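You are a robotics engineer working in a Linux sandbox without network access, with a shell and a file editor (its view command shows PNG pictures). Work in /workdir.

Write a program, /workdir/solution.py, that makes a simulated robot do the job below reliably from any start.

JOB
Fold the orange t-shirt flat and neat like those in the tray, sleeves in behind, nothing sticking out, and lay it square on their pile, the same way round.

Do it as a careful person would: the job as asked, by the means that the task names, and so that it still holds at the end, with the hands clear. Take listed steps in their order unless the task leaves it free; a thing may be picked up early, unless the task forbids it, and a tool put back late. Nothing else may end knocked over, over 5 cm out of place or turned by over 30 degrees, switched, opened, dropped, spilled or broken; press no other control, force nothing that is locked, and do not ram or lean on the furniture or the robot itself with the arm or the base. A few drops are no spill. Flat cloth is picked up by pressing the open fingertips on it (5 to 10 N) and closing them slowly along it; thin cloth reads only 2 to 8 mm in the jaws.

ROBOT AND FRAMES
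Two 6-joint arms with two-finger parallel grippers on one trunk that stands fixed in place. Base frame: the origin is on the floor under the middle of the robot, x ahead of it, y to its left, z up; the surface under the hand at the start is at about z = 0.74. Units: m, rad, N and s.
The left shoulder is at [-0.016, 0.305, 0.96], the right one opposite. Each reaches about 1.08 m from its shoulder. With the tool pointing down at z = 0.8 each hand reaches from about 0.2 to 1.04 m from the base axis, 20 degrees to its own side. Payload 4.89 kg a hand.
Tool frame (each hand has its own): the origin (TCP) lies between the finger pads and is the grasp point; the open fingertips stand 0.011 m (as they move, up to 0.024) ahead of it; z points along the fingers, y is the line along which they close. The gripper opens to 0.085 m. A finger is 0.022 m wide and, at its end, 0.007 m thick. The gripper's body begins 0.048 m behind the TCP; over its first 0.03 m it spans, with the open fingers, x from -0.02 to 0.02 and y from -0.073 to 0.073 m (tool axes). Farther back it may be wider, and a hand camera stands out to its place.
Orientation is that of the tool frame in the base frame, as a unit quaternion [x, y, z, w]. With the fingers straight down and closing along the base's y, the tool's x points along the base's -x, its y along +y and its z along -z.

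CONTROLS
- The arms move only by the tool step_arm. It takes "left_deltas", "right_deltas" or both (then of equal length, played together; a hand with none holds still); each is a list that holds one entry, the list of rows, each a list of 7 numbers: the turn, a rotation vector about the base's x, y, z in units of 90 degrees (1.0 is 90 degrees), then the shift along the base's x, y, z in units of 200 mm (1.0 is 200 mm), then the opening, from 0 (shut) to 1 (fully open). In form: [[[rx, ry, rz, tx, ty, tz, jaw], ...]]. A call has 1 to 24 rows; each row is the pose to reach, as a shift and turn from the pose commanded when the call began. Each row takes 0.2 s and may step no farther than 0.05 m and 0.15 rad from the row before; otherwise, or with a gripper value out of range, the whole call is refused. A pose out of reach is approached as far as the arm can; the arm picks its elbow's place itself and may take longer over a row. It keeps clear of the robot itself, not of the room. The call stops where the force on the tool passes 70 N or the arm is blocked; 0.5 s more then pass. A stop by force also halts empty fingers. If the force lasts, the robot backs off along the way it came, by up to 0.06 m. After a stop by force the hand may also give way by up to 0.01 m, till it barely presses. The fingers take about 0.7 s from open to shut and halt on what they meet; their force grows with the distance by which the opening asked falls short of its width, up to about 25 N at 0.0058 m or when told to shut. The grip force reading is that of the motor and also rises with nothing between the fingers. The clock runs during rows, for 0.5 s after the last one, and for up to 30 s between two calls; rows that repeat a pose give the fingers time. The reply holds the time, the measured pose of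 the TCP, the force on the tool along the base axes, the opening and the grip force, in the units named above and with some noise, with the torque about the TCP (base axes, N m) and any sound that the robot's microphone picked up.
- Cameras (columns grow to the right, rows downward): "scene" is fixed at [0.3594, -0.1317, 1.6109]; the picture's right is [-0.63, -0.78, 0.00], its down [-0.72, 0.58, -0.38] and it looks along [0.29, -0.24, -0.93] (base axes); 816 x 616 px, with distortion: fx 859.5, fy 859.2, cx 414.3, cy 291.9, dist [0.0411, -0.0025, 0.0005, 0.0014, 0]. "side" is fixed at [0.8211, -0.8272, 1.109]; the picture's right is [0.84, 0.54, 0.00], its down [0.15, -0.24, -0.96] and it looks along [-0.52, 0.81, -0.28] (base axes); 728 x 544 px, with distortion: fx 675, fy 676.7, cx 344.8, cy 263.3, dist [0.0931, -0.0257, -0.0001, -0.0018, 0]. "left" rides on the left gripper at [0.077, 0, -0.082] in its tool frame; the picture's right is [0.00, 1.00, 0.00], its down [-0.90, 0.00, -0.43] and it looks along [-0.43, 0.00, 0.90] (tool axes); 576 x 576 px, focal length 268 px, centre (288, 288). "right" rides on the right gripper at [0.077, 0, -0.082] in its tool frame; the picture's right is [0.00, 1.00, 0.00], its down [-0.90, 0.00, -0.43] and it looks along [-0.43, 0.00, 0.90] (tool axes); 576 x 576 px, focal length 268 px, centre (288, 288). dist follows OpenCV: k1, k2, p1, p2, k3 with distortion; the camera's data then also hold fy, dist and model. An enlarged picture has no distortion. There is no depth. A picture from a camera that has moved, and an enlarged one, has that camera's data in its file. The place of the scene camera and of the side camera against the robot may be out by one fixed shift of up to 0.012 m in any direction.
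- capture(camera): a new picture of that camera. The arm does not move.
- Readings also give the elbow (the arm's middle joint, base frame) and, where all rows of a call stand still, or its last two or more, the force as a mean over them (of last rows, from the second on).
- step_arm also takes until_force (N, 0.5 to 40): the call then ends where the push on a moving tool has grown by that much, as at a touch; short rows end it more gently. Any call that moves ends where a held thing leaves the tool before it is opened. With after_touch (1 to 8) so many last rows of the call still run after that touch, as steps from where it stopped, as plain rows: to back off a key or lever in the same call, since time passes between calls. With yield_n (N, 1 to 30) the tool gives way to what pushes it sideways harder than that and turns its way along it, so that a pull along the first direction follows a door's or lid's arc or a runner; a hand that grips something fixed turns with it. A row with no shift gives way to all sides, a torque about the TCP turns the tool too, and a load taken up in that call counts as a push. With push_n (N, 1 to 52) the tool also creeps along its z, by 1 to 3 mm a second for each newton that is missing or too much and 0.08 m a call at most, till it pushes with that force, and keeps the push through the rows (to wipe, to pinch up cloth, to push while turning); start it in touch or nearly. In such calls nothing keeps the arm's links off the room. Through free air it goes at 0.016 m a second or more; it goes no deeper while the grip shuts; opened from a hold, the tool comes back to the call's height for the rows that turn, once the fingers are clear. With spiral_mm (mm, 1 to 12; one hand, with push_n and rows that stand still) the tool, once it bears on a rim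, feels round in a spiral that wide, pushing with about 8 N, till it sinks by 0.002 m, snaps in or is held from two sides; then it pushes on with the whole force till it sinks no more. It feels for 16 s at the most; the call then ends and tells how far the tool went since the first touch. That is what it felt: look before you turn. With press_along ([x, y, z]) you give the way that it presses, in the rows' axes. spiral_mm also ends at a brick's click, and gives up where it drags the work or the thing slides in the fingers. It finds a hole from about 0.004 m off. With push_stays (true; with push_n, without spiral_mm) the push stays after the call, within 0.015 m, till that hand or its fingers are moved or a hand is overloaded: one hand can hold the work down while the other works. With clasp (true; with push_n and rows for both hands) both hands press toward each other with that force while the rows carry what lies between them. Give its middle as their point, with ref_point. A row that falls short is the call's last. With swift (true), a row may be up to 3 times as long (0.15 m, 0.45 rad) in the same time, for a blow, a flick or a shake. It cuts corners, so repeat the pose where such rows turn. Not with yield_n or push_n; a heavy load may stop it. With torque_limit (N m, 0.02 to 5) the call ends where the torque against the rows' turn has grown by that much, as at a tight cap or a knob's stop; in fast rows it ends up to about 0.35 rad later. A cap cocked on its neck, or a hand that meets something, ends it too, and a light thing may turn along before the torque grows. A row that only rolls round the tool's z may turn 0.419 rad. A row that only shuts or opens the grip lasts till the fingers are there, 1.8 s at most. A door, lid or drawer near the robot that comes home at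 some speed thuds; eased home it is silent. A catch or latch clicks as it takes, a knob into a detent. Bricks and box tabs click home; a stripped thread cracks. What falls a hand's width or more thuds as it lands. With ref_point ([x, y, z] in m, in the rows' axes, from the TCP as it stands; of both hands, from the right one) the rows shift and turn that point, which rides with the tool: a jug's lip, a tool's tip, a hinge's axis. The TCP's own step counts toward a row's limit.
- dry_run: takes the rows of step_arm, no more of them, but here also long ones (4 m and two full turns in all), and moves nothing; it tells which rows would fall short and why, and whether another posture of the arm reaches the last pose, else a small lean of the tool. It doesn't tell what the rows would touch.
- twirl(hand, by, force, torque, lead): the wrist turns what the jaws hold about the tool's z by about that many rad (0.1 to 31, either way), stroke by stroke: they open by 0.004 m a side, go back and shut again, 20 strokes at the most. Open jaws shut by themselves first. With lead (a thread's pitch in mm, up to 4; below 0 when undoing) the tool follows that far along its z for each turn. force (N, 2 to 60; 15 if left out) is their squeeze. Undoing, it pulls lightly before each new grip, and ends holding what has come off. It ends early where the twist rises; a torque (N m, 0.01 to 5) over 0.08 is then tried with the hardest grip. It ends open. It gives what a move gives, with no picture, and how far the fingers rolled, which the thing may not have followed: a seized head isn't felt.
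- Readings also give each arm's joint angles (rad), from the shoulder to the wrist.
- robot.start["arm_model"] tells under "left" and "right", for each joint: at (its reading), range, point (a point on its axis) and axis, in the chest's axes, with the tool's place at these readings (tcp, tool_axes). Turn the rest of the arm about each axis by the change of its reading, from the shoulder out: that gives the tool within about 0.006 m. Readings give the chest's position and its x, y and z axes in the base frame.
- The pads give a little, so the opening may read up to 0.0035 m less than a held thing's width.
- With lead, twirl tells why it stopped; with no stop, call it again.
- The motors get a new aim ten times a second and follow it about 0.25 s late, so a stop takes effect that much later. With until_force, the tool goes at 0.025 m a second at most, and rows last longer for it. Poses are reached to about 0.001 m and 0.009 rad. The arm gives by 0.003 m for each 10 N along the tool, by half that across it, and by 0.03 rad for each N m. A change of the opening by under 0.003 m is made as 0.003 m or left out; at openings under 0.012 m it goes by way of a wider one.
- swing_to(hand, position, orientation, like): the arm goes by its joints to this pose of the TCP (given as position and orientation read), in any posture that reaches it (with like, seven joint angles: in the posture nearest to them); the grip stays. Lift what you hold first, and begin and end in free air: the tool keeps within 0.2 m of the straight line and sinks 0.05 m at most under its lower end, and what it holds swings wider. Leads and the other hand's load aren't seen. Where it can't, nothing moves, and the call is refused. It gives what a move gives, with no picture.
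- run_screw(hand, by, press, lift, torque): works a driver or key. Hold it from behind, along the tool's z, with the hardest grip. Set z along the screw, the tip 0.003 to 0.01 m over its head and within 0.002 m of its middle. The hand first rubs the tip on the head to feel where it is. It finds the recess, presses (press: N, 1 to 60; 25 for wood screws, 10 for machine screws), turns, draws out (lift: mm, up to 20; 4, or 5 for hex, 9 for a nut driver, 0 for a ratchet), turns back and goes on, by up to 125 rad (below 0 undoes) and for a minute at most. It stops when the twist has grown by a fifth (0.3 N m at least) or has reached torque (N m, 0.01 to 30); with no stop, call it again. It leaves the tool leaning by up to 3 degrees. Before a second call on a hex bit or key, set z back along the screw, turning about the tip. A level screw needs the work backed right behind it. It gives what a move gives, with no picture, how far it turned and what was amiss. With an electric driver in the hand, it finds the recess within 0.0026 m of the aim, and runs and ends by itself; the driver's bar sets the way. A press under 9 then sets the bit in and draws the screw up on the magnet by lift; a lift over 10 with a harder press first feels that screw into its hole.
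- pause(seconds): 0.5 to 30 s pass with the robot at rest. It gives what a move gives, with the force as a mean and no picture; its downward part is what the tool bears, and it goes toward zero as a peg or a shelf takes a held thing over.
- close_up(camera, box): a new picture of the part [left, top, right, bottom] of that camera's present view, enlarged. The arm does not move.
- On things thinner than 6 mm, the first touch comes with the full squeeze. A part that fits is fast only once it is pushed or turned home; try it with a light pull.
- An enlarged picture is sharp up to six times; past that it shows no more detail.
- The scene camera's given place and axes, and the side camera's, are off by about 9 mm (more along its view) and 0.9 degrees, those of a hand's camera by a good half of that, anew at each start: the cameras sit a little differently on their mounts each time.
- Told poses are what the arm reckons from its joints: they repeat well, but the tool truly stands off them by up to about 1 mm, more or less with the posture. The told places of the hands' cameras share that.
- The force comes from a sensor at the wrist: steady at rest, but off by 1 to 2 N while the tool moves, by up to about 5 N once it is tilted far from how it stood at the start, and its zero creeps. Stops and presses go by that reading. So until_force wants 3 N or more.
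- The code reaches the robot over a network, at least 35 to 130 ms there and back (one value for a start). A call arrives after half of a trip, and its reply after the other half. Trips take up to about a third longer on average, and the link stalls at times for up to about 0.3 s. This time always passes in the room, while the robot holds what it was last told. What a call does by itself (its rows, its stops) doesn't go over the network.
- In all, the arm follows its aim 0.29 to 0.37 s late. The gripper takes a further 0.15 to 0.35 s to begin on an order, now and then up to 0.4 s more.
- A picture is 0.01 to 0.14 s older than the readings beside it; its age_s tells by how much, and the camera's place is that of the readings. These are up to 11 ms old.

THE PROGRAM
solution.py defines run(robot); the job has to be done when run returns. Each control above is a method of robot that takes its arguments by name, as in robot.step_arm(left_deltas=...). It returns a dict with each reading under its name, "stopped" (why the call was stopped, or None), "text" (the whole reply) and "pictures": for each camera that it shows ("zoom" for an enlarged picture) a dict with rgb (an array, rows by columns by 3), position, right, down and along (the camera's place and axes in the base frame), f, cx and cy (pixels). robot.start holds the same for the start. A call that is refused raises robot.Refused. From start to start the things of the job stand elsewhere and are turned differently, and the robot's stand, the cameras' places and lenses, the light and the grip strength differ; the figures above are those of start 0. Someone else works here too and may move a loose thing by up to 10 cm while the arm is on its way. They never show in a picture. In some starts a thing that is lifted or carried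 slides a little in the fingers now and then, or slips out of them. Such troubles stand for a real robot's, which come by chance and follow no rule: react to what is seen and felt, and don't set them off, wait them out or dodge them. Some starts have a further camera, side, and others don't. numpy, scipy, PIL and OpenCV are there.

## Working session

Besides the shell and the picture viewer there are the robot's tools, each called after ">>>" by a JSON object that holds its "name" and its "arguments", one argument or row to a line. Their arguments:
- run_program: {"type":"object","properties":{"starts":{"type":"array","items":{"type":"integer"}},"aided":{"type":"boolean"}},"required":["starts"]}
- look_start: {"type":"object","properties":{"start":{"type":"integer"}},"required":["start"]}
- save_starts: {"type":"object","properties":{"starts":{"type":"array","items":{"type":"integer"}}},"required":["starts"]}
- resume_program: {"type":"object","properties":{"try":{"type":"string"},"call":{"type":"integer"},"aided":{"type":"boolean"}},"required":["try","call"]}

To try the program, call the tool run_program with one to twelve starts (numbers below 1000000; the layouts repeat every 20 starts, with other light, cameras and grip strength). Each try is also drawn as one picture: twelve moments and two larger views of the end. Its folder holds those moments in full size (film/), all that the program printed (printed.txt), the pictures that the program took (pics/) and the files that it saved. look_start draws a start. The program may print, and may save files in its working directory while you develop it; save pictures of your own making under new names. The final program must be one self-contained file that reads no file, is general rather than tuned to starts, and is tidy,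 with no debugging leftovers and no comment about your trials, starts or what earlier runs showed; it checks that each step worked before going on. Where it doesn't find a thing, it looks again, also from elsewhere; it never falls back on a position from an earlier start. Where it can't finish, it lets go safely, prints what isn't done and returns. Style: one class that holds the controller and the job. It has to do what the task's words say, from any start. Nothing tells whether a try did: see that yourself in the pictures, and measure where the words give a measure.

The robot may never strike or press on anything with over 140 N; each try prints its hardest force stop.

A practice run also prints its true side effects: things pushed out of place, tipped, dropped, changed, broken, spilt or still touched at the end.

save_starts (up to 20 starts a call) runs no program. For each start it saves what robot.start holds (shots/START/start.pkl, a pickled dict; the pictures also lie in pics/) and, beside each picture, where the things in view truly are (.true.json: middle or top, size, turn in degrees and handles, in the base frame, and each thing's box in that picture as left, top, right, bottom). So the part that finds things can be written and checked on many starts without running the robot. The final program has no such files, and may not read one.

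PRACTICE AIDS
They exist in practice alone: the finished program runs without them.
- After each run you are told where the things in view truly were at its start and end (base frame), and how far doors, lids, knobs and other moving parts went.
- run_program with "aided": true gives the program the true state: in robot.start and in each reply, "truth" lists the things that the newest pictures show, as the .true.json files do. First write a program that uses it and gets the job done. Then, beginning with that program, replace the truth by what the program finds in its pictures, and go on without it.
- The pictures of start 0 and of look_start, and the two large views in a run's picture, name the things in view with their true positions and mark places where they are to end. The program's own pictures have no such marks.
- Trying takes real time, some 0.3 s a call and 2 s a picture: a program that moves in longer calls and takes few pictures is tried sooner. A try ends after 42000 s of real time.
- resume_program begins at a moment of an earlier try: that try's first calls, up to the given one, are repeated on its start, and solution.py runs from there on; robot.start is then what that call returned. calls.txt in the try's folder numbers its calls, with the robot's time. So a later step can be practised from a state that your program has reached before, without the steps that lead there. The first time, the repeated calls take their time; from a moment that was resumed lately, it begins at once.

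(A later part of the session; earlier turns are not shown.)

```bash
cd /workdir; cat src/c_vision.py
```

```text
    # ------------------------------------------------------------------ seeing

    def photo(self, hand, xy, height=0.55, yaw=0.0):
        """A picture in which the point xy lies in the middle of what the fingers leave free."""
        spot = dict(xy=np.asarray(xy), h=height, yaw=yaw, jaw=1.0, lean=np.zeros(2))
        for _ in range(12):
            position, turn = self.tool_pose(hand, spot)
            eye, ray = position + turn.apply([0.077, 0, -0.082]), turn.apply([-0.12, 0, 1])
            spot["xy"] = spot["xy"] + 0.35 * (xy - (eye + ray * (self.table - eye[2]) / ray[2])[:2])
        away = spot["xy"] - self.shoulder[hand][:2]
        spot["xy"] = spot["xy"] + heading(bearing(away)) * max(0.0, TOO_NEAR - length_of(away))
        self.move({hand: [dict(h=max(self.at[hand]["h"], 0.14)), dict(spot, speed=0.7), dict(rows=1)]})
        return self.snap(hand)

    def snap(self, hand):
        return dict(self.robot.capture(camera=hand)["pictures"][hand], hand=hand)

    @staticmethod
    def camera(picture, mount):
        axes = np.column_stack([picture["right"], picture["down"], picture["along"]])
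        return picture["position"] + axes @ mount[3:], axes @ Rotation.from_rotvec(mount[:3]).as_matrix()

    def flatten(self, picture, h=0.003):
        """A picture warped onto the map at height h: what is seen, brightness, and two colour ratios."""
        eye, axes = self.camera(picture, self.mount * (picture["hand"] == "right"))
        lens = [[picture["f"], 0, picture["cx"] - 0.5], [0, picture["f"], picture["cy"] - 0.5], [0, 0, 1]]
        warp = lens @ axes.T @ [[0, -CELL, FAR - eye[0]], [-CELL, 0, LEFT - eye[1]], [0, 0, self.table + h - eye[2]]]
        free = np.zeros(picture["rgb"].shape[:2], np.float32)
        free[2:320, 2:-2] = free[320:470, 205:-205] = 1
        layers = np.dstack([cv2.GaussianBlur(picture["rgb"].astype(np.float32), (0, 0), 0.6), free])
        flat = cv2.warpPerspective(layers, warp, MAP_SIZE, flags=cv2.INTER_LINEAR | cv2.WARP_INVERSE_MAP)
        red, green, blue = np.moveaxis(np.log(flat[..., :3] + 4), -1, 0)
        seen, tint = flat[..., 3] > 0.99, np.zeros(2) if self.tint is None else self.tint
        return dict(seen=seen, light=green, warm=(red - green - tint[0]) * seen, yellow=(green - blue - tint[1]) * seen)

    def learn_tint(self, picture):
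        """Take the commonest colour under the camera for the table's."""
        self.tint = None
        view = self.flatten(picture)
        near = view["seen"] & drawn(self.middle + 0.25 * heading(np.arange(0, 6.2, 0.5)))
        colours = np.column_stack([view["warm"][near], view["yellow"][near]])
        tint = np.median(colours, axis=0)
        for radius in (0.15, 0.08, 0.05):
            tint = np.median(colours[length_of(colours - tint) < radius], axis=0)
        self.tint = tint

    @staticmethod
    def orange(view):
        """Cloth, told strictly from the wood of the tray."""
        return view["warm"] + 0.5 * view["yellow"] > 0.62

    def survey(self):
        """Map the table's edge, the tray, and the room that the things on the table leave."""
        bare, wood, cloth = (np.zeros(MAP_SIZE[::-1], bool) for _ in range(3))
        for shift in ((0, 0), (0, -0.35), (0.05, 0.3), (0.15, 0)):
            picture = self.photo("right", self.middle + shift)
            if self.tint is None:
                self.learn_tint(picture)
            view = self.flatten(picture)
            plain = view["seen"] & (abs(view["warm"]) < 0.055) & (abs(view["yellow"]) < 0.09)
            bare |= morphed(morphed(plain, cv2.MORPH_CLOSE, 0.002), cv2.MORPH_OPEN, 0.008)
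            wood |= morphed((view["warm"] > 0.1) & (view["yellow"] > 0.17) & ~self.orange(view), cv2.MORPH_OPEN, 0.006)
            cloth |= self.orange(view)
        if self.top is None:
            patch = points_of(largest(morphed(bare, cv2.MORPH_OPEN, 0.02)))
            self.top = drawn(cv2.boxPoints(cv2.minAreaRect(patch.astype(np.float32))))
        top = self.top
        self.tray = hull(largest(morphed(wood & top & ~bare, cv2.MORPH_CLOSE, 0.02)))
        if area(self.tray) < 0.04:
            raise RuntimeError("the tray was not found")
        self.tray = morphed(self.tray, cv2.MORPH_DILATE, 0.008)
        things = morphed(top & ~bare & ~largest(morphed(cloth & top & ~self.tray, cv2.MORPH_DILATE, 0.008)), cv2.MORPH_OPEN, 0.025)
        self.edge, self.room = depth_in(top), depth_in(~(things | self.tray))
        return largest(cloth & top & ~self.tray)

    def cloth_in(self, view):
        """The shirt's outline in a view."""
        usable = view["seen"] & (self.edge > 0) & ~self.tray
        return largest(morphed(usable & (view["warm"] > 0.27) & (view["yellow"] > 0.15), cv2.MORPH_CLOSE, 0.003))

    def look(self, xy, height=0.55):
        """Look at the shirt, moving on until all of it is in the picture."""
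        for tried in range(4):
            view = self.flatten(self.photo("right", xy, height))
            view["cloth"] = cloth = self.cloth_in(view)
            if area(cloth) < 0.008:
                cloth = self.survey()
                if area(cloth) < 0.008:
                    raise RuntimeError("the shirt is not on the table")
            elif not np.any(morphed(cloth, cv2.MORPH_DILATE, 0.006) & ~view["seen"]):
                break
            points = points_of(cloth)
            xy, height = (points.min(0) + points.max(0)) / 2, min(0.62, height + 0.04)
        view["points"] = points_of(view["cloth"])
        return view

    @staticmethod
    def print_in(view, cloth):
        """The white print on a patch of cloth."""
        return morphed(morphed(cloth, cv2.MORPH_ERODE, 0.005) & (view["warm"] < 0.3) & (view["yellow"] < 0.25), cv2.MORPH_OPEN, 0.002)

    def pile_in(self, view):
        return largest(morphed(self.orange(view) & morphed(self.tray, cv2.MORPH_DILATE, 0.03), cv2.MORPH_OPEN, 0.004))

    def calibrate(self):
        """Sight the pile's emblem from many poses, to find the camera's true mount and the pile's height."""
        centre = points_of(self.tray).mean(0)
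        pan = self.reach("right", centre, 0)[0]
        sightings = []
        for height, yaw, shift in ((0.45, 0, (0, 0)), (0.45, 1.5, (0.1, 0.1)), (0.2, 2.6, (0, 0)), (0.2, 0.5, (0, 0)),
                                   (0.2, -1.5, (0, 0)), (0.4, -2.6, (0.08, 0)), (0.35, -1.2, (0.15, 0)), (0.35, 0.3, (0, 0.18)),
                                   (0.35, 0, (0.05, -0.15))):
            picture = self.photo("right", centre + shift, height, pan + yaw)
            view = self.flatten(picture, self.pile_top)
            emblem = largest(self.print_in(view, morphed(self.pile_in(view), cv2.MORPH_CLOSE, 0.02)))
            if area(emblem) > 0.002 and not np.any(morphed(emblem, cv2.MORPH_DILATE, 0.01) & ~view["seen"]):
                eye, axes = self.camera(picture, self.mount)
                ray = (np.append(points_of(emblem).mean(0), self.table + self.pile_top) - eye) @ axes
                sightings.append((picture, ray[:2] / ray[2]))
        if len(sightings) < 6:
            raise RuntimeError("the pile was not seen well enough")

        def misses(guess):
            cameras = [self.camera(picture, guess[:6]) for picture, _ in sightings]
            rays = np.array([(guess[6:] - eye) @ axes for eye, axes in cameras])
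            errors = rays[:, :2] / rays[:, 2:] - [ray for _, ray in sightings]
            return np.append(errors / 0.0015, guess[:6] / np.repeat([0.008, 0.005], 3))

        fit = least_squares(misses, [*self.mount, *centre, self.table + self.pile_top], loss="soft_l1", x_scale=0.01)
        if np.median(abs(fit.fun[:-6])) > 2:
            raise RuntimeError("the pile moved while it was sighted")
        self.mount, self.pile_top = fit.x[:6], fit.x[8] - self.table
        return fit

    def find_pile(self):
        """The pile as a frame at its middle that points to the collar, and its length and width."""
        centre = points_of(self.tray).mean(0)
        for _ in range(2):
            view = self.flatten(self.photo("right", centre + (0.03, 0), 0.42), self.pile_top)
            pile = hull(self.pile_in(view))
            if area(pile) < 0.03:
                raise RuntimeError("the pile was not found")
            centre = points_of(pile).mean(0)
        white = self.print_in(view, morphed(self.pile_in(view), cv2.MORPH_CLOSE, 0.02))
        emblem = largest(white)
        lettering = white & ~emblem
        if area(lettering) < 0.0003:
            raise RuntimeError("the print on the pile was not seen")
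        return self.box(self.pile_in(view), bearing(points_of(emblem).mean(0) - np.median(points_of(lettering), axis=0)))

    @staticmethod
    def box(mask, toward):
        """The box whose sides best follow a patch's outline: a frame at its middle, about along toward, and its two sizes."""
        outline = points_of(mask & ~morphed(mask, cv2.MORPH_ERODE, CELL))
        centre, size, angle = cv2.minAreaRect(outline.astype(np.float32))
        quarters = int(np.round(wrap(toward - np.radians(angle)) / (np.pi / 2)))
        guess = [*centre, toward + wrap(np.radians(angle) - toward, np.pi / 2), *(size[::-1] if quarters % 2 else size)]
        fit = least_squares(lambda box: np.max(abs(within(box, outline)) - box[3:] / 2, axis=1), guess, loss="soft_l1", f_scale=0.002)
        return fit.x[:3], fit.x[3:] + CELL

    def fit_shirt(self, view):
        """The frame (at the hem's middle, pointing to the collar) in which the pattern best covers the cloth."""
        pattern = np.array([0.4, -0.4, 0.0])
        body = drawn(placed(pattern, mirrored(BODY)))
        sweep = drawn(*(placed(pattern, np.multiply(SLEEVE_SWEEP, (1, side))) for side in (1, -1)))
        worth = cv2.GaussianBlur(np.where(body, 1.0, np.where(sweep, 0.4, -1.0)).astype(np.float32), (0, 0), 3)
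        points = view["points"][::23]

        def loss(frame):
            return -np.mean(sampled(worth, placed(pattern, within(frame, points))))

        def centred(angle):
            return np.append(points.mean(0) - 0.53 * LENGTH * heading(angle), angle)

        seeds = sorted(map(centred, np.radians(np.arange(0, 360, 10))), key=loss)[:8]
        fits = [minimize(loss, seed, method="Nelder-Mead", options=dict(
            initial_simplex=seed + np.vstack([np.zeros(3), np.diag([0.03, 0.03, 0.1])]), xatol=1e-3, fatol=1e-4)) for seed in seeds]
        return min(fits, key=lambda fit: fit.fun).x

    @staticmethod
    def true_up(frame, points):
        """A frame moved onto the straight sides and the hem of a flat shirt."""
        for _ in range(2):
            local = within(frame, points)
            bands = [local[abs(local[:, 0] - u) < 0.004] for u in np.arange(0.05, 0.23, 0.02)]
            middles = np.array([(band[:, 0].mean(), (band[:, 1].min() + band[:, 1].max()) / 2) for band in bands if len(band)])
            hem = [local[abs(local[:, 1] - v) < 0.004, 0].min(initial=0.1) for v in np.arange(-0.12, 0.13, 0.03)]
            if len(middles) < 5:
                break
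            slope, offset = np.polyfit(*middles.T, 1)
            frame = np.append(placed(frame, (np.median(hem), offset)), frame[2] + slope)
        return frame

    def tip(self, points, score, inset=0.022):
        """The pinchable point that scores highest: where to pinch it, and the way that it points."""
        score = score - 5 * np.maximum(0, 0.012 - sampled(self.edge, points)) - 5 * np.maximum(0, 0.03 - sampled(self.room, points))
        end = points[np.argmax(score)]
        way = bearing(end - points[length_of(points - end) < 0.045].mean(0))
        return end - inset * heading(way), way
```

```bash
cd /workdir; cat src/d_spread.py src/e_fold.py src/x_base.py src/x_exp.py src/z_dev.py
```

```text
    # ------------------------------------------------------------------ spreading

    def plan_lay(self, half_span, footprint, drags, travel):
        """Where the hands end a lay and the way that they drag.

        footprint holds the cloth's points as (ahead of the hands' middle, to its left); drags are the ways to try.
        """
        ends = np.stack(np.meshgrid(np.arange(0.2, 1.1, 0.015), np.arange(-0.8, 0.2, 0.015)), -1).reshape(-1, 2)
        best = (np.inf,)
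        for drag in drags:
            cloth = ends[:, None] + placed(np.array([0, 0, drag]), footprint)
            crowding = 3 * np.maximum(0, 0.03 - sampled(self.room, cloth)) + np.maximum(0, 0.02 - sampled(self.edge, cloth))
            cost = crowding.max(1) + 3 * crowding.mean(1)
            across = heading(wrap(drag, np.pi) + np.pi / 2) * half_span
            for hand in HANDS:
                end = ends - INWARD[hand] * across
                for xy, h in ((end, 0.02), (end - travel * heading(drag), travel)):
                    cost += 20 * np.maximum(0, self.strain(hand, xy, h))
                cost += 5 * np.maximum(0, 0.06 - sampled(self.room, end))
            cost += 5 * np.maximum(0, self.strain("right", cloth, 0.0)).max(1)
            cost += 0.1 * length_of(cloth.mean(1) - self.shoulder["left"][:2]) + 0.01 * abs(wrap(drag, np.pi))
            for i in np.argsort(cost)[:60:6]:
                if cost[i] < best[0]:
                    gap = min(self.clearance({hand: dict(xy=middle - INWARD[hand] * across, h=h, lean=np.zeros(2), yaw=wrap(drag, np.pi))
                                              for hand in HANDS})
                              for middle, h in ((ends[i], 0.02), (ends[i] - travel * heading(drag), travel - 0.03)))
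                    best = min(best, (cost[i] + 20 * max(0.0, 0.03 - gap), ends[i], drag), key=lambda plan: plan[0])
        return best

    def lane(self):
        """The left and right end of a free stretch of table that both arms reach."""
        middles = np.stack(np.meshgrid(np.arange(0.3, 0.9, 0.02), np.arange(-0.6, 0.1, 0.02)), -1).reshape(-1, 2)
        ground = middles[:, None] + np.array(list(itertools.product((-0.1, 0.1), np.linspace(-0.3, 0.3, 7))))
        cost = np.maximum(0, 0.02 - np.minimum(sampled(self.edge, ground), sampled(self.room, ground))).mean(1)
        cost += np.maximum(0, self.strain("right", ground, 0.0)).mean(1) + 0.02 * length_of(middles - self.shoulder["left"][:2])
        middle = middles[cost.argmin()]
        return middle + (0, 0.3), middle - (0, 0.3)

    def two_grips(self, first, second):
        """The better way to share two grips (xy, closing, outward) between the hands, with its cost."""
        choices = []
        for pair in ((first, second), (second, first)):
            spots = {hand: self.grip(hand, xy, closing, wrap(-INWARD[hand] * np.pi / 2 - outward))
                     for hand, (xy, closing, outward) in zip(HANDS, pair)}
            gap = min(self.clearance({hand: dict(spot, h=h) for hand, spot in spots.items()}) for h in (0.0, 0.14))
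            cost = 20 * max(0.0, 0.03 - gap) + 2 * max(0.0, pair[1][0][1] - pair[0][0][1])
            for hand, spot in spots.items():
                cost += max(0.0, self.reach(hand, spot["xy"], 0.0)[1]) + 20 * max(0.0, self.strain(hand, spot["xy"], 0.0))
                cost += 20 * max(0.0, 0.01 - sampled(self.edge, spot["xy"])) + 20 * max(0.0, 0.04 - sampled(self.room, spot["xy"]))
            choices.append((cost, spots, {hand: grip[2] for hand, grip in zip(HANDS, pair)}))
        return min(choices, key=lambda choice: choice[0])

    def lay(self, outward, plan, drop, span=None, speed=0.3):
        """Hang the shirt from both hands, pull it taut, and draw it down onto the table.

        outward gives the way that each held part pointed when it was pinched.  Returns the two places let go.
        """
        _, end, drag = plan
        line, travel = wrap(drag, np.pi) + np.pi / 2, 1.12 * drop
        half = (span or length_of(self.at["left"]["xy"] - self.at["right"]["xy"])) / 2
        start = end - travel * heading(drag)

        def both(middle, **rest):
            return {hand: dict(rest, xy=middle - INWARD[hand] * half * heading(line)) for hand in HANDS}

        lift = {}
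        for hand, spot in both(start, h=drop + 0.03, lean=(0, 0)).items():
            turn = wrap(line + (np.pi if hand == "right" else 0) - outward[hand])
            pan = self.reach(hand, spot["xy"], 0)[0]
            lift[hand] = [dict(h=0.15, speed=0.35), dict(spot, yaw=np.clip(self.at[hand]["yaw"] + turn, pan - TWIST, pan + TWIST), speed=0.45)]
        self.move(lift)
        self.check_hold(HANDS)
        half = 0.31 if span is None else span / 2 + 0.02
        self.move({hand: [dict(spot, speed=0.08)] for hand, spot in both(start).items()}, until_force=3)
        self.check_hold(HANDS)
        half = length_of(self.at["left"]["xy"] - self.at["right"]["xy"]) / 2 - 0.003
        self.hanging(2 * half)
        low, last = both(end - 0.04 * heading(drag), h=0.035, speed=speed), both(end, speed=0.2)
        heights = {hand: 0.012 + 0.03 * max(0.0, self.reach(hand, last[hand]["xy"], 0.0)[1]) for hand in HANDS}
        self.move({hand: [low[hand], dict(last[hand], h=heights[hand])] + off for hand, off in self.release(heights).items()})
        self.park()
        return [last[hand]["xy"] for hand in HANDS]

    def hanging(self, span):
        pass

    def by_tips(self, view):
        """Hang the shirt from a tip and let the other hand take the tip that trails, until it is held by two far ones."""
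        points, ends = view["points"], self.lane()
        reachable = -5 * np.maximum(0, self.strain("right", points, 0.0))
        xy, way = self.tip(points, length_of(points - points.mean(0)) + reachable)
        holder, taker = "right", "left"
        self.pinch({holder: self.grip(holder, xy, way + np.pi / 2, wrap(-np.pi / 2 - way))})
        for turn in range(4):
            sense = -INWARD[holder]
            start = ends[0] if holder == "right" else ends[1] + (0, 0.15)
            while self.strain(holder, start, 0.6) > -0.05 and holder == "left":
                start = start + (0, 0.02)
            end = start + (0, sense * 0.55)
            pan = self.reach(holder, end, 0)[0]
            yaw = np.clip(self.at[holder]["yaw"] + wrap(sense * np.pi / 2 - way), pan - 2.4, pan + 2.4)
            self.move({holder: [dict(h=0.15, speed=0.4), dict(xy=start, h=0.6, yaw=yaw, speed=0.55), dict(rows=2),
                                dict(xy=end, h=0.1, speed=0.36)]})
            self.check_hold([holder])
            view = self.flatten(self.photo(taker, start + (0.03, sense * 0.12), 0.36, self.reach(taker, start, 0)[0]))
            points = points_of(self.cloth_in(view))
            if len(points) < 200:
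                raise RuntimeError("the trailing tip was not seen")
            xy, way = self.tip(points, length_of(points - end))
            if self.strain(taker, xy, 0.0) > -0.02:
                raise RuntimeError("the trailing tip is out of reach")
            self.pinch({taker: self.grip(taker, xy, way + np.pi / 2, wrap(-sense * np.pi / 2 - way))})
            if turn and length_of(xy - end) > 0.36 or turn == 3:
                break
            self.move(self.release({holder: 0.1}))
            if holder == "left":
                self.park()
            else:
                self.move({"right": [dict(xy=ends[1] - (0, 0.15), h=0.35, jaw=1, speed=0.7)]})
            holder, taker = taker, holder
        footprint = [(0, -0.27), (0, 0.27), (-0.15, -0.24), (-0.15, 0.24), (-0.3, -0.1), (-0.3, 0.1)]
        plan = self.plan_lay(0.27, footprint, np.pi + np.radians(np.arange(-30, 31, 10)), 0.36)
        return self.lay({taker: way, holder: sense * np.pi / 2}, plan, 0.34)

    def by_corner(self, view, held):
        """Hold the shirt by the corner that trailed and by one of the two ends that it was laid by."""
        points = view["points"]
        line = np.append(np.mean(held, axis=0), bearing(held[0] - held[1]))
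        corner, way = self.tip(points, abs(within(line, points)[:, 1]))
        choices = []
        for end in held:
            xy, outward = self.tip(points, points @ heading(bearing(end - points.mean(0))) - 0.3 * length_of(points - end))
            cost, spots, ways = self.two_grips((corner, way + np.pi / 2, way), (xy, outward + np.pi / 2, outward))
            choices.append((cost + 3 * length_of(xy - corner) + 10 * max(0.0, 0.16 - length_of(xy - corner)), cost, spots, ways))
        _, cost, spots, ways = min(choices, key=lambda choice: choice[0])
        if cost > 1.0:
            raise RuntimeError("the corners are out of reach")
        self.pinch(spots)
        footprint = list(itertools.product(np.linspace(0, -0.45, 4), (-0.2, 0, 0.2)))
        drags = np.radians([*range(-30, 31, 10), *range(150, 211, 10)])
        return self.lay(ways, self.plan_lay(0.2, footprint, drags, 0.52), 0.48)

    def edge_grips(self, view, frame, edge):
        """The two grips at the hem's corners or at the shoulders."""
        local, grips = within(frame, view["points"]), []
        for side in (1, -1):
            outward = frame[2] + side * np.pi / 2
            if edge == "hem":
                score = side * local[:, 1] - local[:, 0] - 0.3 * length_of(local - (0, side * HALF_WIDTH))
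                xy, way = self.tip(view["points"], score, 0.028)
                grips.append((xy, way + np.pi / 2, outward))
            else:
                strip = local[abs(local[:, 1] - side * 0.15) < 0.012]
                grips.append((placed(frame, (strip[:, 0].max(initial=0.3) - 0.018, side * 0.15)), outward, outward))
        return grips

    def by_edge(self, view, frame, face_up, edges):
        """Lay an open shirt out anew by its hem or its shoulders, face down if that can be done."""
        outline = np.vstack([mirrored(BODY + SLEEVE[1:3]), mirrored([(u, HALF_WIDTH) for u in (0.07, 0.14, 0.21)])])
        choices = []
        for rank, edge in enumerate(edges):
            cost, spots, ways = self.two_grips(*self.edge_grips(view, frame, edge))
            if cost > 1.0:
                continue
            held_at, sense = (0.02, -1) if edge == "hem" else (0.415, 1)
            footprint = np.column_stack([sense * (outline[:, 0] - held_at), outline[:, 1]])
            drop = -footprint[:, 0].min()
            line = bearing(spots["left"]["xy"] - spots["right"]["xy"])
            leading = frame[2] + (np.pi if edge == "hem" else 0)
            same_face = 0.0 if np.sin(line - leading) > 0 else np.pi
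            for flip in (False, True):
                drags = same_face + np.pi * flip + np.radians(np.arange(-40, 41, 10))
                plan = self.plan_lay(0.155, footprint, drags, 1.12 * drop)
                choices.append((cost + 0.6 * rank + 2 * plan[0] + 1.0 * (face_up != flip), edge, spots, ways, plan, drop))
        if not choices:
            return None
        _, edge, spots, ways, plan, drop = min(choices, key=lambda choice: choice[0])
        self.pinch(spots)
        span = length_of(spots["left"]["xy"] - spots["right"]["xy"])
        return edge, self.lay(ways, plan, drop, span - 0.01 if span > 0.27 else None, 0.24)

    def judge(self, view):
        """The frame of the shirt, how much of its body is spread, its smaller sleeve's share, and whether it is face up."""
        frame = self.fit_shirt(view)
        body = drawn(placed(frame, mirrored(BODY)))
        spread = area(body & view["cloth"]) / area(body)
        beside = within(frame, points_of(view["cloth"] & ~morphed(body, cv2.MORPH_DILATE, 0.008)))
        sleeves = min(np.sum(side * beside[:, 1] > 0.15) for side in (1, -1)) * CELL ** 2 / cv2.contourArea(np.float32(SLEEVE))
        return frame, spread, sleeves, area(self.print_in(view, view["cloth"])) > 0.0005

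    def spread(self):
        """Work on the shirt until it lies flat and face down; returns the last look and the shirt's frame."""
        last, held = None, None
        for _ in range(9):
            view = self.look(points_of(self.survey()).mean(0))
            frame, spread, sleeves, face_up = self.judge(view)
            if self.ready(view, frame, spread, sleeves, face_up, last):
                return view, self.true_up(frame, view["points"])
            done = None
            if spread > 0.7:
                done = self.by_edge(view, frame, face_up, ("shoulders", "hem") if spread > 0.88 and last != "shoulders" else ("hem", "shoulders"))
            if done:
                last, held = done
            elif last in ("tips", "corner"):
                last, held = "corner" if last == "tips" else "second corner", self.by_corner(view, held)
            else:
                last, held = "tips", self.by_tips(view)
        raise RuntimeError("the shirt could not be spread")

    def ready(self, view, frame, spread, sleeves, face_up, last):
        return spread > 0.93 and sleeves > 0.4 and not face_up

    # ------------------------------------------------------------------ folding (variants)

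    def carry_over(self, xy, target, mode, via=None, land=0.012):
        way, distance = bearing(target - xy), length_of(target - xy)
        kind, pre, lean, jaw = mode
        pan = self.reach("right", xy, 0)[0]
        slide = np.zeros(2)
        if kind == "B":
            spot = dict(self.grip("right", xy, 0), yaw=pan + np.clip(wrap(way - pan), -TWIST, TWIST))
        elif kind == "A":
            spot, slide = self.grip("right", xy, way), 0.0425 * jaw * heading(way)
        else:
            spot = self.grip("right", xy, kind)
        spot.update(jaw=jaw, lean=-pre * heading(way))
        self.pinch({"right": spot}, slide)
        xy, target = xy + slide, target - slide
        path = [dict(h=0.015, speed=0.1), dict(xy=via, h=0.02, speed=0.2)] if via is not None else []
        xy = xy if via is None else via
        distance = length_of(target - xy)
        low = land + (0.014 * lean if kind == "A" else 0.008 * lean)
        for share, rise in ((0.15, 0.25), (0.5, 0.38), (0.85, 0.22), (1, 0)):
            path.append(dict(xy=xy + share * (target - xy), h=max(low, rise * distance + 0.008), speed=0.24,
                             lean=(share * (lean + pre) - pre) * heading(way)))
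        ahead = heading(way)
        path += [dict(xy=target + 0.002 * ahead, jaw=0.42, rows=3, speed=0.2), dict(xy=target + 0.004 * ahead, rows=2, speed=0.2),
                 dict(xy=target + 0.05 * ahead, h=low + 0.05, speed=0.15), dict(h=0.14, speed=0.4)]
        self.move({"right": path})

    def fold(self, view, frame, size):
        half = size[1] / 2 + 0.002
        V = self.variant
        for k, side in enumerate((1, -1)):
            local = within(frame, view["points"])
            edge = abs(np.median([(side * local[abs(local[:, 0] - u) < 0.004, 1]).max(initial=0) for u in (0.03, 0.06, 0.1)]))
            end, way = self.tip(view["points"], side * local[:, 1] + 0.35 * local[:, 0] - 5 * (local[:, 0] < 0.2), 0.02)
< truncated lines 248-289 >
...0.4 * heading(way)) for hand, spot in spots.items()}
        gap = min(self.clearance(spots), self.clearance(ends))
        self.log("two-handed half fold, gap %.3f" % gap)
        if gap < 0.005:
            return False
        self.pinch(spots)
        paths, ahead = {}, heading(way)
        for hand, spot in spots.items():
            xy, target = spot["xy"], targets[hand]
            paths[hand] = [dict(xy=xy + share * (target - xy), h=max(0.024, rise * 0.44 + 0.008), speed=0.24, lean=0.4 * share * ahead)
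                           for share, rise in ((0.15, 0.25), (0.5, 0.38), (0.85, 0.22), (1, 0))]
            paths[hand] += [dict(xy=target + 0.002 * ahead, jaw=0.42, rows=3, speed=0.2), dict(xy=target + 0.004 * ahead, rows=2, speed=0.2),
                            dict(xy=target + 0.02 * ahead, h=0.07, speed=0.15), dict(h=0.14, speed=0.4)]
        self.move(paths)
        self.park()
        return True

    def stack(self, view, toward_collar):
        pile, size = self.find_pile()
        frame, packet = self.box(view["cloth"], toward_collar)
        self.log("packet", np.round(frame, 3), np.round(packet, 3), "pile", np.round(pile, 3), np.round(size, 3))
        kind, unpinch, at_fold = self.variant["stack"]
        if at_fold:
            frame, pile = frame + (0, 0, np.pi), pile + (0, 0, np.pi)
        local = within(frame, view["points"])
        front = local[abs(local[:, 1]) < 0.012, 0].max()
        turn = wrap(pile[2] - frame[2])
        jaw = 0.55
        u = front - (0.032 if kind == "A" else 0.02)
        xy = placed(frame, (u, 0))
        spot = self.grip("right", xy, frame[2] + (0 if kind == "A" else np.pi / 2), turn)
        slide = -0.0425 * jaw * heading(frame[2]) * (kind == "A")
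        spot.update(h=0.006, jaw=jaw)
        self.pinch({"right": spot}, slide)
        u -= length_of(slide)
        drop = u + packet[0] / 2
        top = self.pile_top
        self.move({"right": [dict(xy=placed(frame, (u - 0.3 * drop, 0)), h=0.6 * drop, speed=0.2),
                             dict(xy=placed(frame, (u - 0.8 * drop, 0)), h=drop + top + 0.04, speed=0.2),
                             dict(xy=placed(pile, (u - drop - 0.025, 0)), yaw=spot["yaw"] + turn, speed=0.24), dict(rows=3, speed=0.24)]})
        self.check_hold(["right"])
        self.snap("right"); self.extra()
        target = placed(pile, (u, 0))
        self.move({"right": [dict(xy=placed(pile, (u - drop - 0.015, 0)), h=drop + top + 0.015, speed=0.2),
                             dict(xy=placed(pile, (u - 0.03, 0)), h=top + 0.04, speed=0.16), dict(xy=target, h=top + 0.016, speed=0.1)]})
        self.snap("right"); self.extra()
        back = length_of(slide) * heading(pile[2])
        if unpinch:
            position, rot = self.sent["right"]
            rows = [(position + np.append(back * s + 0.0012 * (i % 2) * heading(pile[2] + 1.57), 0), rot, jaw * s)
                    for i, s in enumerate([0] * 5 + [0.2, 0.4, 0.6, 0.8, 1, 1, 1])]
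            self.play({"right": rows}, push_n=3)
            self.move({"right": [dict(h=top + 0.12, speed=0.15)]})
        else:
            self.move({"right": [dict(xy=target + back + 0.002, jaw=jaw, rows=4, speed=0.2), dict(h=top + 0.02, rows=2, speed=0.2), dict(h=top + 0.12, speed=0.15)]})

    def run(self):
        self.park()
        self.survey()
        spot = points_of((self.edge > 0.08) & (self.room > 0.06))
        shirt = points_of(self.survey()).mean(0)
        self.feel_table(spot[np.argmin(abs(length_of(spot - shirt) - 0.24) + np.maximum(0, self.strain("right", spot, 0) + 0.1) + 0.1 * spot[:, 0])])
        self.calibrate()
        pile, size = self.find_pile()
        for _ in range(4):
            try:
                view, frame = self.spread()
                break
            except RuntimeError as trouble:
                self.log("TROUBLE", trouble)
                self.let_go()
        else:
            return
        view = self.fold(view, frame, size)
        self.stack(view, frame[2] + np.pi)
        self.final(pile)

    def let_go(self):
        holding = [hand for hand in HANDS if self.at[hand]["jaw"] < 0.1]
        if holding:
            self.move({hand: [dict(h=min(self.at[hand]["h"], 0.12), speed=0.3)] for hand in holding})
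            self.move(self.release({hand: self.at[hand]["h"] for hand in holding}))
        self.park()



def restore(robot, run="009_start8", cls=None):
    """A Dev for a resumed try, with the calibration and maps of an earlier run."""
    k = int(run.split("start")[-1]) % 20
    first = pickle.load(open("/workdir/shots/%d/start.pkl" % k, "rb"))
    for key in ("arm_model", "chest position"): robot.start.setdefault(key, first[key])
    robot.start["pictures"] = first["pictures"]
    d = (cls or Dev)(robot)
    pk = pickle.load(open("/workdir/runs/%s/meta.pkl" % run, "rb")); meta = {m["n"]: m for m in pk["meta"]}
    d.tint, d.mount, d.table, d.pile_top = pk["tint"], pk["meta"][-1]["mount"], pk["meta"][-1]["table"], 0.045
    d.middle = (np.array(first["left_position"]) + first["right_position"])[:2] / 2 + (0.15, -0.1)
    it = iter([20, 21, 22, 23]); keep = d.photo
    def old(*a, **k):
        n = next(it); return dict(meta[n], hand="right", rgb=cv2.imread("/workdir/runs/%s/p%03d.jpg" % (run, n))[..., ::-1].copy())
    d.photo = old; d.survey(); d.photo = keep
    d.now = robot.start["time"]
    for hand in HANDS:
        position, turn = d.sent[hand]; tip = position + turn.apply([0, 0, FINGERTIP]); x = turn.apply([1, 0, 0])
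        d.at[hand].update(xy=tip[:2], h=tip[2] - d.table, yaw=bearing(-x[:2]), jaw=float(np.clip(robot.start[hand + "_width"] / 0.085, 0, 1)) * (robot.start[hand + "_width"] > 0.02))
    return d

def run(robot):
    d = restore(robot, BASE)
    try: experiment(d)
    except Exception as e:
        d.log(traceback.format_exc()); print("CRASH", repr(e)[:150])
    with open("meta.pkl", "wb") as f: pickle.dump(dict(meta=d.meta, tint=d.tint), f)

def turn_over(d, xy, target, jaw=0.4, lean=0.5, pre=0.0, closing=None, land=0.012, rise=0.36, camera_out=False):
    way, distance = bearing(target - xy), length_of(target - xy); ahead = heading(way)
    pan = d.reach("right", xy, 0)[0]
    yaw = way + (0 if camera_out else np.pi) if closing is None else d.grip("right", xy, closing)["yaw"]
    if abs(wrap(yaw - pan)) > TWIST: yaw += np.pi
    d.pinch({"right": dict(xy=xy, h=0.0, yaw=pan + wrap(yaw - pan), jaw=jaw, lean=-pre * ahead)})
    path = []
    for share, up in ((0.12, 0.6), (0.5, 1.0), (0.85, 0.6), (1, 0)):
        path.append(dict(xy=xy + share * (target - xy), h=max(land + 0.008 * lean, up * rise * distance + 0.006), speed=0.2, lean=(share * (lean + pre) - pre) * ahead))
    low = path[-1]["h"]
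    path += [dict(xy=target + 0.002 * ahead, jaw=0.35, rows=3, speed=0.2), dict(xy=target + 0.004 * ahead, rows=2, speed=0.2),
             dict(xy=target + 0.03 * ahead, h=low + 0.04, speed=0.15), dict(h=0.14, speed=0.24)]
    d.move({"right": path})

BASE = "009_start8"
def experiment(d):
    view = d.look(np.array([0.6, -0.3])); frame = d.true_up(d.judge(view)[0], view["points"])
    grips = [(placed(frame, (0.02, s * 0.148)), frame[2] + s * np.pi / 4, frame[2] + s * np.pi / 2) for s in (1, -1)]
    cost, spots, ways = d.two_grips(*grips)
    for s in spots.values(): s["jaw"] = 0.42
    d.pinch(spots)
    axis = np.radians(-8); end = np.array([0.42, -0.315]); ahead, side = heading(axis), heading(axis + np.pi / 2)
    half = 0.15
    def both(x, h, **k): return {hand: dict(k, xy=end + x * ahead - INWARD[hand] * half * side, h=h) for hand in HANDS}
    def go(*w): d.move({hand: [x[hand] for x in w] for hand in HANDS})
    def up(x):
        w = both(x, 0.49, speed=0.4)
        for hand in HANDS: w[hand]["yaw"] = yaws[hand]
        go(w)
    yaws = {hand: d.at[hand]["yaw"] + axis - frame[2] for hand in HANDS}
    d.move({hand: [dict(h=0.1, speed=0.3)] for hand in HANDS})
    for name, fwd, pause in (("E", 4, 0.13), ("A", 3, 0.12)):
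        up(-0.1); go(both(-0.1, 0.49, rows=3))
        d.log("FLING", name)
        go(both(0.32, 0.49, speed=0.74, rows=fwd), both(0.32, 0.49 - pause, speed=0.74), both(0.0, 0.02, speed=0.7, rows=4))
        d.extra()
    up(0.48)
    go(both(0.04, 0.035, speed=0.24), both(0, 0.012, speed=0.2))
    d.move(d.release({hand: 0.012 for hand in HANDS})); d.park()
    view = d.look(end + 0.24 * ahead); frame = d.true_up(d.judge(view)[0], view["points"])
    h = 0.102
    for side_, order, lean in ((1, ("sh", "hem"), 0.5), (-1, ("hem", "sh"), 0.0)):
        for part in order:
            local = within(frame, view["points"]) * (1, side_)
            if part == "sh":
                band = local[abs(local[:, 0] - 0.39) < 0.015]; point = np.array([0.39, band[:, 1].max() - 0.014])
            else:
                point = local[np.argmax(local[:, 1] - local[:, 0])] + (0.024, -0.013)
            d.log("FOLD", side_, part, np.round(point, 3))
            turn_over(d, placed(frame, point * (1, side_)), placed(frame, (point[0], side_ * (2 * h - point[1]))), lean=lean)
            view = d.show(placed(frame, (0.24, 0)), "fold"); d.meta[-1]["frame"] = frame

import os, time, json, pickle, traceback
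A0, B0, B1, D0 = ("A", 0.0, 0.6, 0.4), ("B", 0.0, 0.7, 0.5), ("B", 0.4, 0.7, 0.5), ("D", 0.0, 0.0, 0.55)
HA, HB = ("A", 0.0, 0.6, 0.45), ("B", 0.4, 0.7, 0.45)
VARIANTS = [dict(hem=h, half=f, stack=s) for h, f, s in [
    ((B0, A0), HA, ("A", 0, 0)), ((B1, D0), "two", ("A", 1, 0)), ((A0, B1), HB, ("B", 1, 0)), ((D0, B0), HB, ("A", 0, 1)),
    ((B1, A0), "two", ("A", 0, 0)), ((B0, D0), HA, ("B", 0, 0)), ((A0, B0), HB, ("A", 1, 0)), ((D0, B1), HA, ("A", 1, 1)),
    ((B1, B0), "two", ("B", 1, 0)), ((B0, B1), HB, ("A", 0, 0)), ((B1, A0), HA, ("A", 1, 0)), ((B0, D0), "two", ("B", 0, 1))]]

class Tap:
    def __init__(self, robot, dev): self.r, self.d, self.start, self.Refused = robot, dev, robot.start, robot.Refused
    def __getattr__(self, name):
        def call(**kw):
            d = self.d
            try: r = getattr(self.r, name)(**kw)
            except self.r.Refused as e:
                d.log("REFUSED", name, e)
                if "press_along" not in kw: raise
                kw.pop("press_along"); r = getattr(self.r, name)(**kw)
            d.calls += 1
            if name in ("capture", "close_up"):
                d.truth = {t["name"]: t for t in r.get("truth", [])[::-1]}
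                d.pic = d.npic = d.npic + 1
                k, p = next(iter(r["pictures"].items()))
                if d.save: cv2.imwrite("p%03d.jpg" % d.npic, p["rgb"][..., ::-1], [1, 93])
                t = d.truth.get("orange t-shirt")
                d.meta.append(dict(n=d.npic, call=d.calls, cam=k, stage=d.stage, truth=d.truth, mount=d.mount, table=d.table, **{a: b for a, b in p.items() if a != "rgb"}))
            else:
                dt = r["time"] - d.now; d.now = r["time"]
                n = len(next(v for k, v in kw.items() if "deltas" in k)[0]) if name == "step_arm" else 0
                d.log("  #%d %s rows %d dt %.1f %s" % (d.calls, ",".join(k[:7] for k in kw), n, dt, (r["stopped"] or "")[:90]),
                      *["| %s %s w%.4f F%s" % (h[0], np.round(r[h + "_position"], 3).tolist(), r[h + "_width"], np.round(r[h + "_wrist_force"], 1).tolist()) for h in HANDS if h + "_deltas" in kw])
            return r
        return call

class Dev(ShirtFolder):
    save = True
    def __init__(self, robot):
        self.t0 = time.time(); self.now = 0; self.calls = self.npic = 0; self.meta = []; self.stage = "start"; self.truth = {}
        self.number = int(os.getcwd().split("start")[-1].split("_")[0])
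        self.variant = VARIANTS[self.number % 12]; self.file = open("log.txt", "w"); self.lays = 0
        super().__init__(Tap(robot, self))
    def log(self, *a):
        print("[%6.1f %5.0f]" % (self.now, time.time() - self.t0), *a, file=self.file, flush=True)
    def tee(self):
        t = self.truth.get("orange t-shirt")
        return t and "corners %s neck %s open %s top %s" % (t["own_corners"], t["neck"], t["lies_open"], t["top_z"])
    def mark(self, tag):
        self.meta[-1]["tag"] = tag; self.log("PIC", self.npic, tag, self.tee())
        with open("meta.pkl", "wb") as f: pickle.dump(dict(meta=self.meta, tint=self.tint), f)
    def show(self, xy, tag):
        view = self.look(xy, 0.45); self.mark(tag); return view
    def extra(self):
        for cam in ("side", "scene"):
            if cam in self.robot.start["pictures"]: self.robot.capture(camera=cam); self.mark("extra")
    def hovering(self, spots):
        for hand in spots: self.snap(hand); self.meta[-1]["spot"] = spots[hand]; self.mark("hover")
    def hanging(self, span):
        self.log("span %.3f" % span)
        if "side" in self.robot.start["pictures"]: self.robot.capture(camera="side"); self.mark("hang")
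    def judge(self, view):
        out = super().judge(view); self.mark("judge"); self.meta[-1]["judge"] = out
        self.log("JUDGE frame", np.round(out[0], 3), "spread %.3f sleeves %.2f up %d area %.4f" % (*out[1:], area(view["cloth"]))); return out
    def ready(self, view, frame, spread, sleeves, face_up, last):
        if time.time() - self.t0 > 4300 and (face_up or spread < 0.85): raise SystemError("out of time")
        if time.time() - self.t0 > 4300: return True
        self.lays += last in ("hem", "shoulders")
        return not face_up and (spread > 0.93 and sleeves > 0.4 or self.lays >= 3 and spread > 0.85)
    def calibrate(self):
        try: fit = super().calibrate()
        except RuntimeError as e: self.log("CALFAIL", e); return
        self.log("CAL", np.round(np.degrees(fit.x[:3]), 2), np.round(fit.x[3:] * 1000, 1), "n", len(fit.fun[:-6]) // 2, "res", np.round(fit.fun[:-6], 1).tolist(), "table %.4f" % self.table)
    def find_pile(self):
        out = super().find_pile(); self.mark("pile"); t = self.truth.get("folded club shirt")
        self.log("PILE", np.round(out[0][:2], 3), "%.1f" % np.degrees(out[0][2]), np.round(out[1], 3), t and (t["centre"], t["yaw"])); return out
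    def final(self, pile):
        self.photo("right", pile[:2] + (0.03, 0), 0.36); self.mark("final")
        self.photo("right", pile[:2], 0.22, -1.57); self.mark("final"); self.extra()
    def plan_lay(self, *a):
        out = super().plan_lay(*a); self.log("plan cost %.3f end %s drag %.0f" % (out[0], np.round(out[1], 3), np.degrees(out[2]))); return out
def _stage(name):
    def wrapped(self, *a, **k):
        self.stage = name; self.log("STAGE", name, *[x for x in a if isinstance(x, tuple)]); out = getattr(ShirtFolder, name)(self, *a, **k)
        if name == "by_edge": self.log("did", out and out[0])
        return out
    setattr(Dev, name, wrapped)
for _n in ("by_tips", "by_corner", "by_edge", "fold", "stack", "carry_over"): _stage(_n)

def run(robot):
    d = Dev(robot)
    try: d.run()
    except Exception as e:
        d.log(traceback.format_exc()); print("CRASH", repr(e)[:150])
    with open("meta.pkl", "wb") as f: pickle.dump(dict(meta=d.meta, tint=d.tint), f)
```

>>> {"name": "resume_program", "arguments": {
  "try": "009_start8",
  "call": 166,
  "aided": true
}}

```text
start 8: the program ran to its end; ended at 353 s after 52 calls; force stops 0; side effects: none; picture: runs/012_start8/film.png
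truly, at the start (base frame, m): orange t-shirt middle [0.529, -0.31, 0.775], its own corners (two of the hem, then the upper outer ends) [[0.448, -0.305, 0.742], [0.524, -0.287, 0.741], [0.546, -0.408, 0.741], [0.468, -0.237, 0.743]], the middle of its top edge [0.62, -0.363, 0.741], 17% lying open; folded club shirt middle [0.507, -0.724, 0.776], turned -93.0 degrees; folded club shirt middle [0.505, -0.736, 0.755], turned -96.0 degrees; shirt tray middle [0.506, -0.731, 0.747], turned -95.0 degrees
truly, at the end (base frame, m): orange t-shirt middle [0.638, -0.357, 0.75], its own corners (two of the hem, then the upper outer ends) [[0.361, -0.451, 0.742], [0.465, -0.268, 0.764], [0.778, -0.363, 0.751], [0.736, -0.448, 0.741]], the middle of its top edge [0.844, -0.397, 0.742], 49% lying open
```

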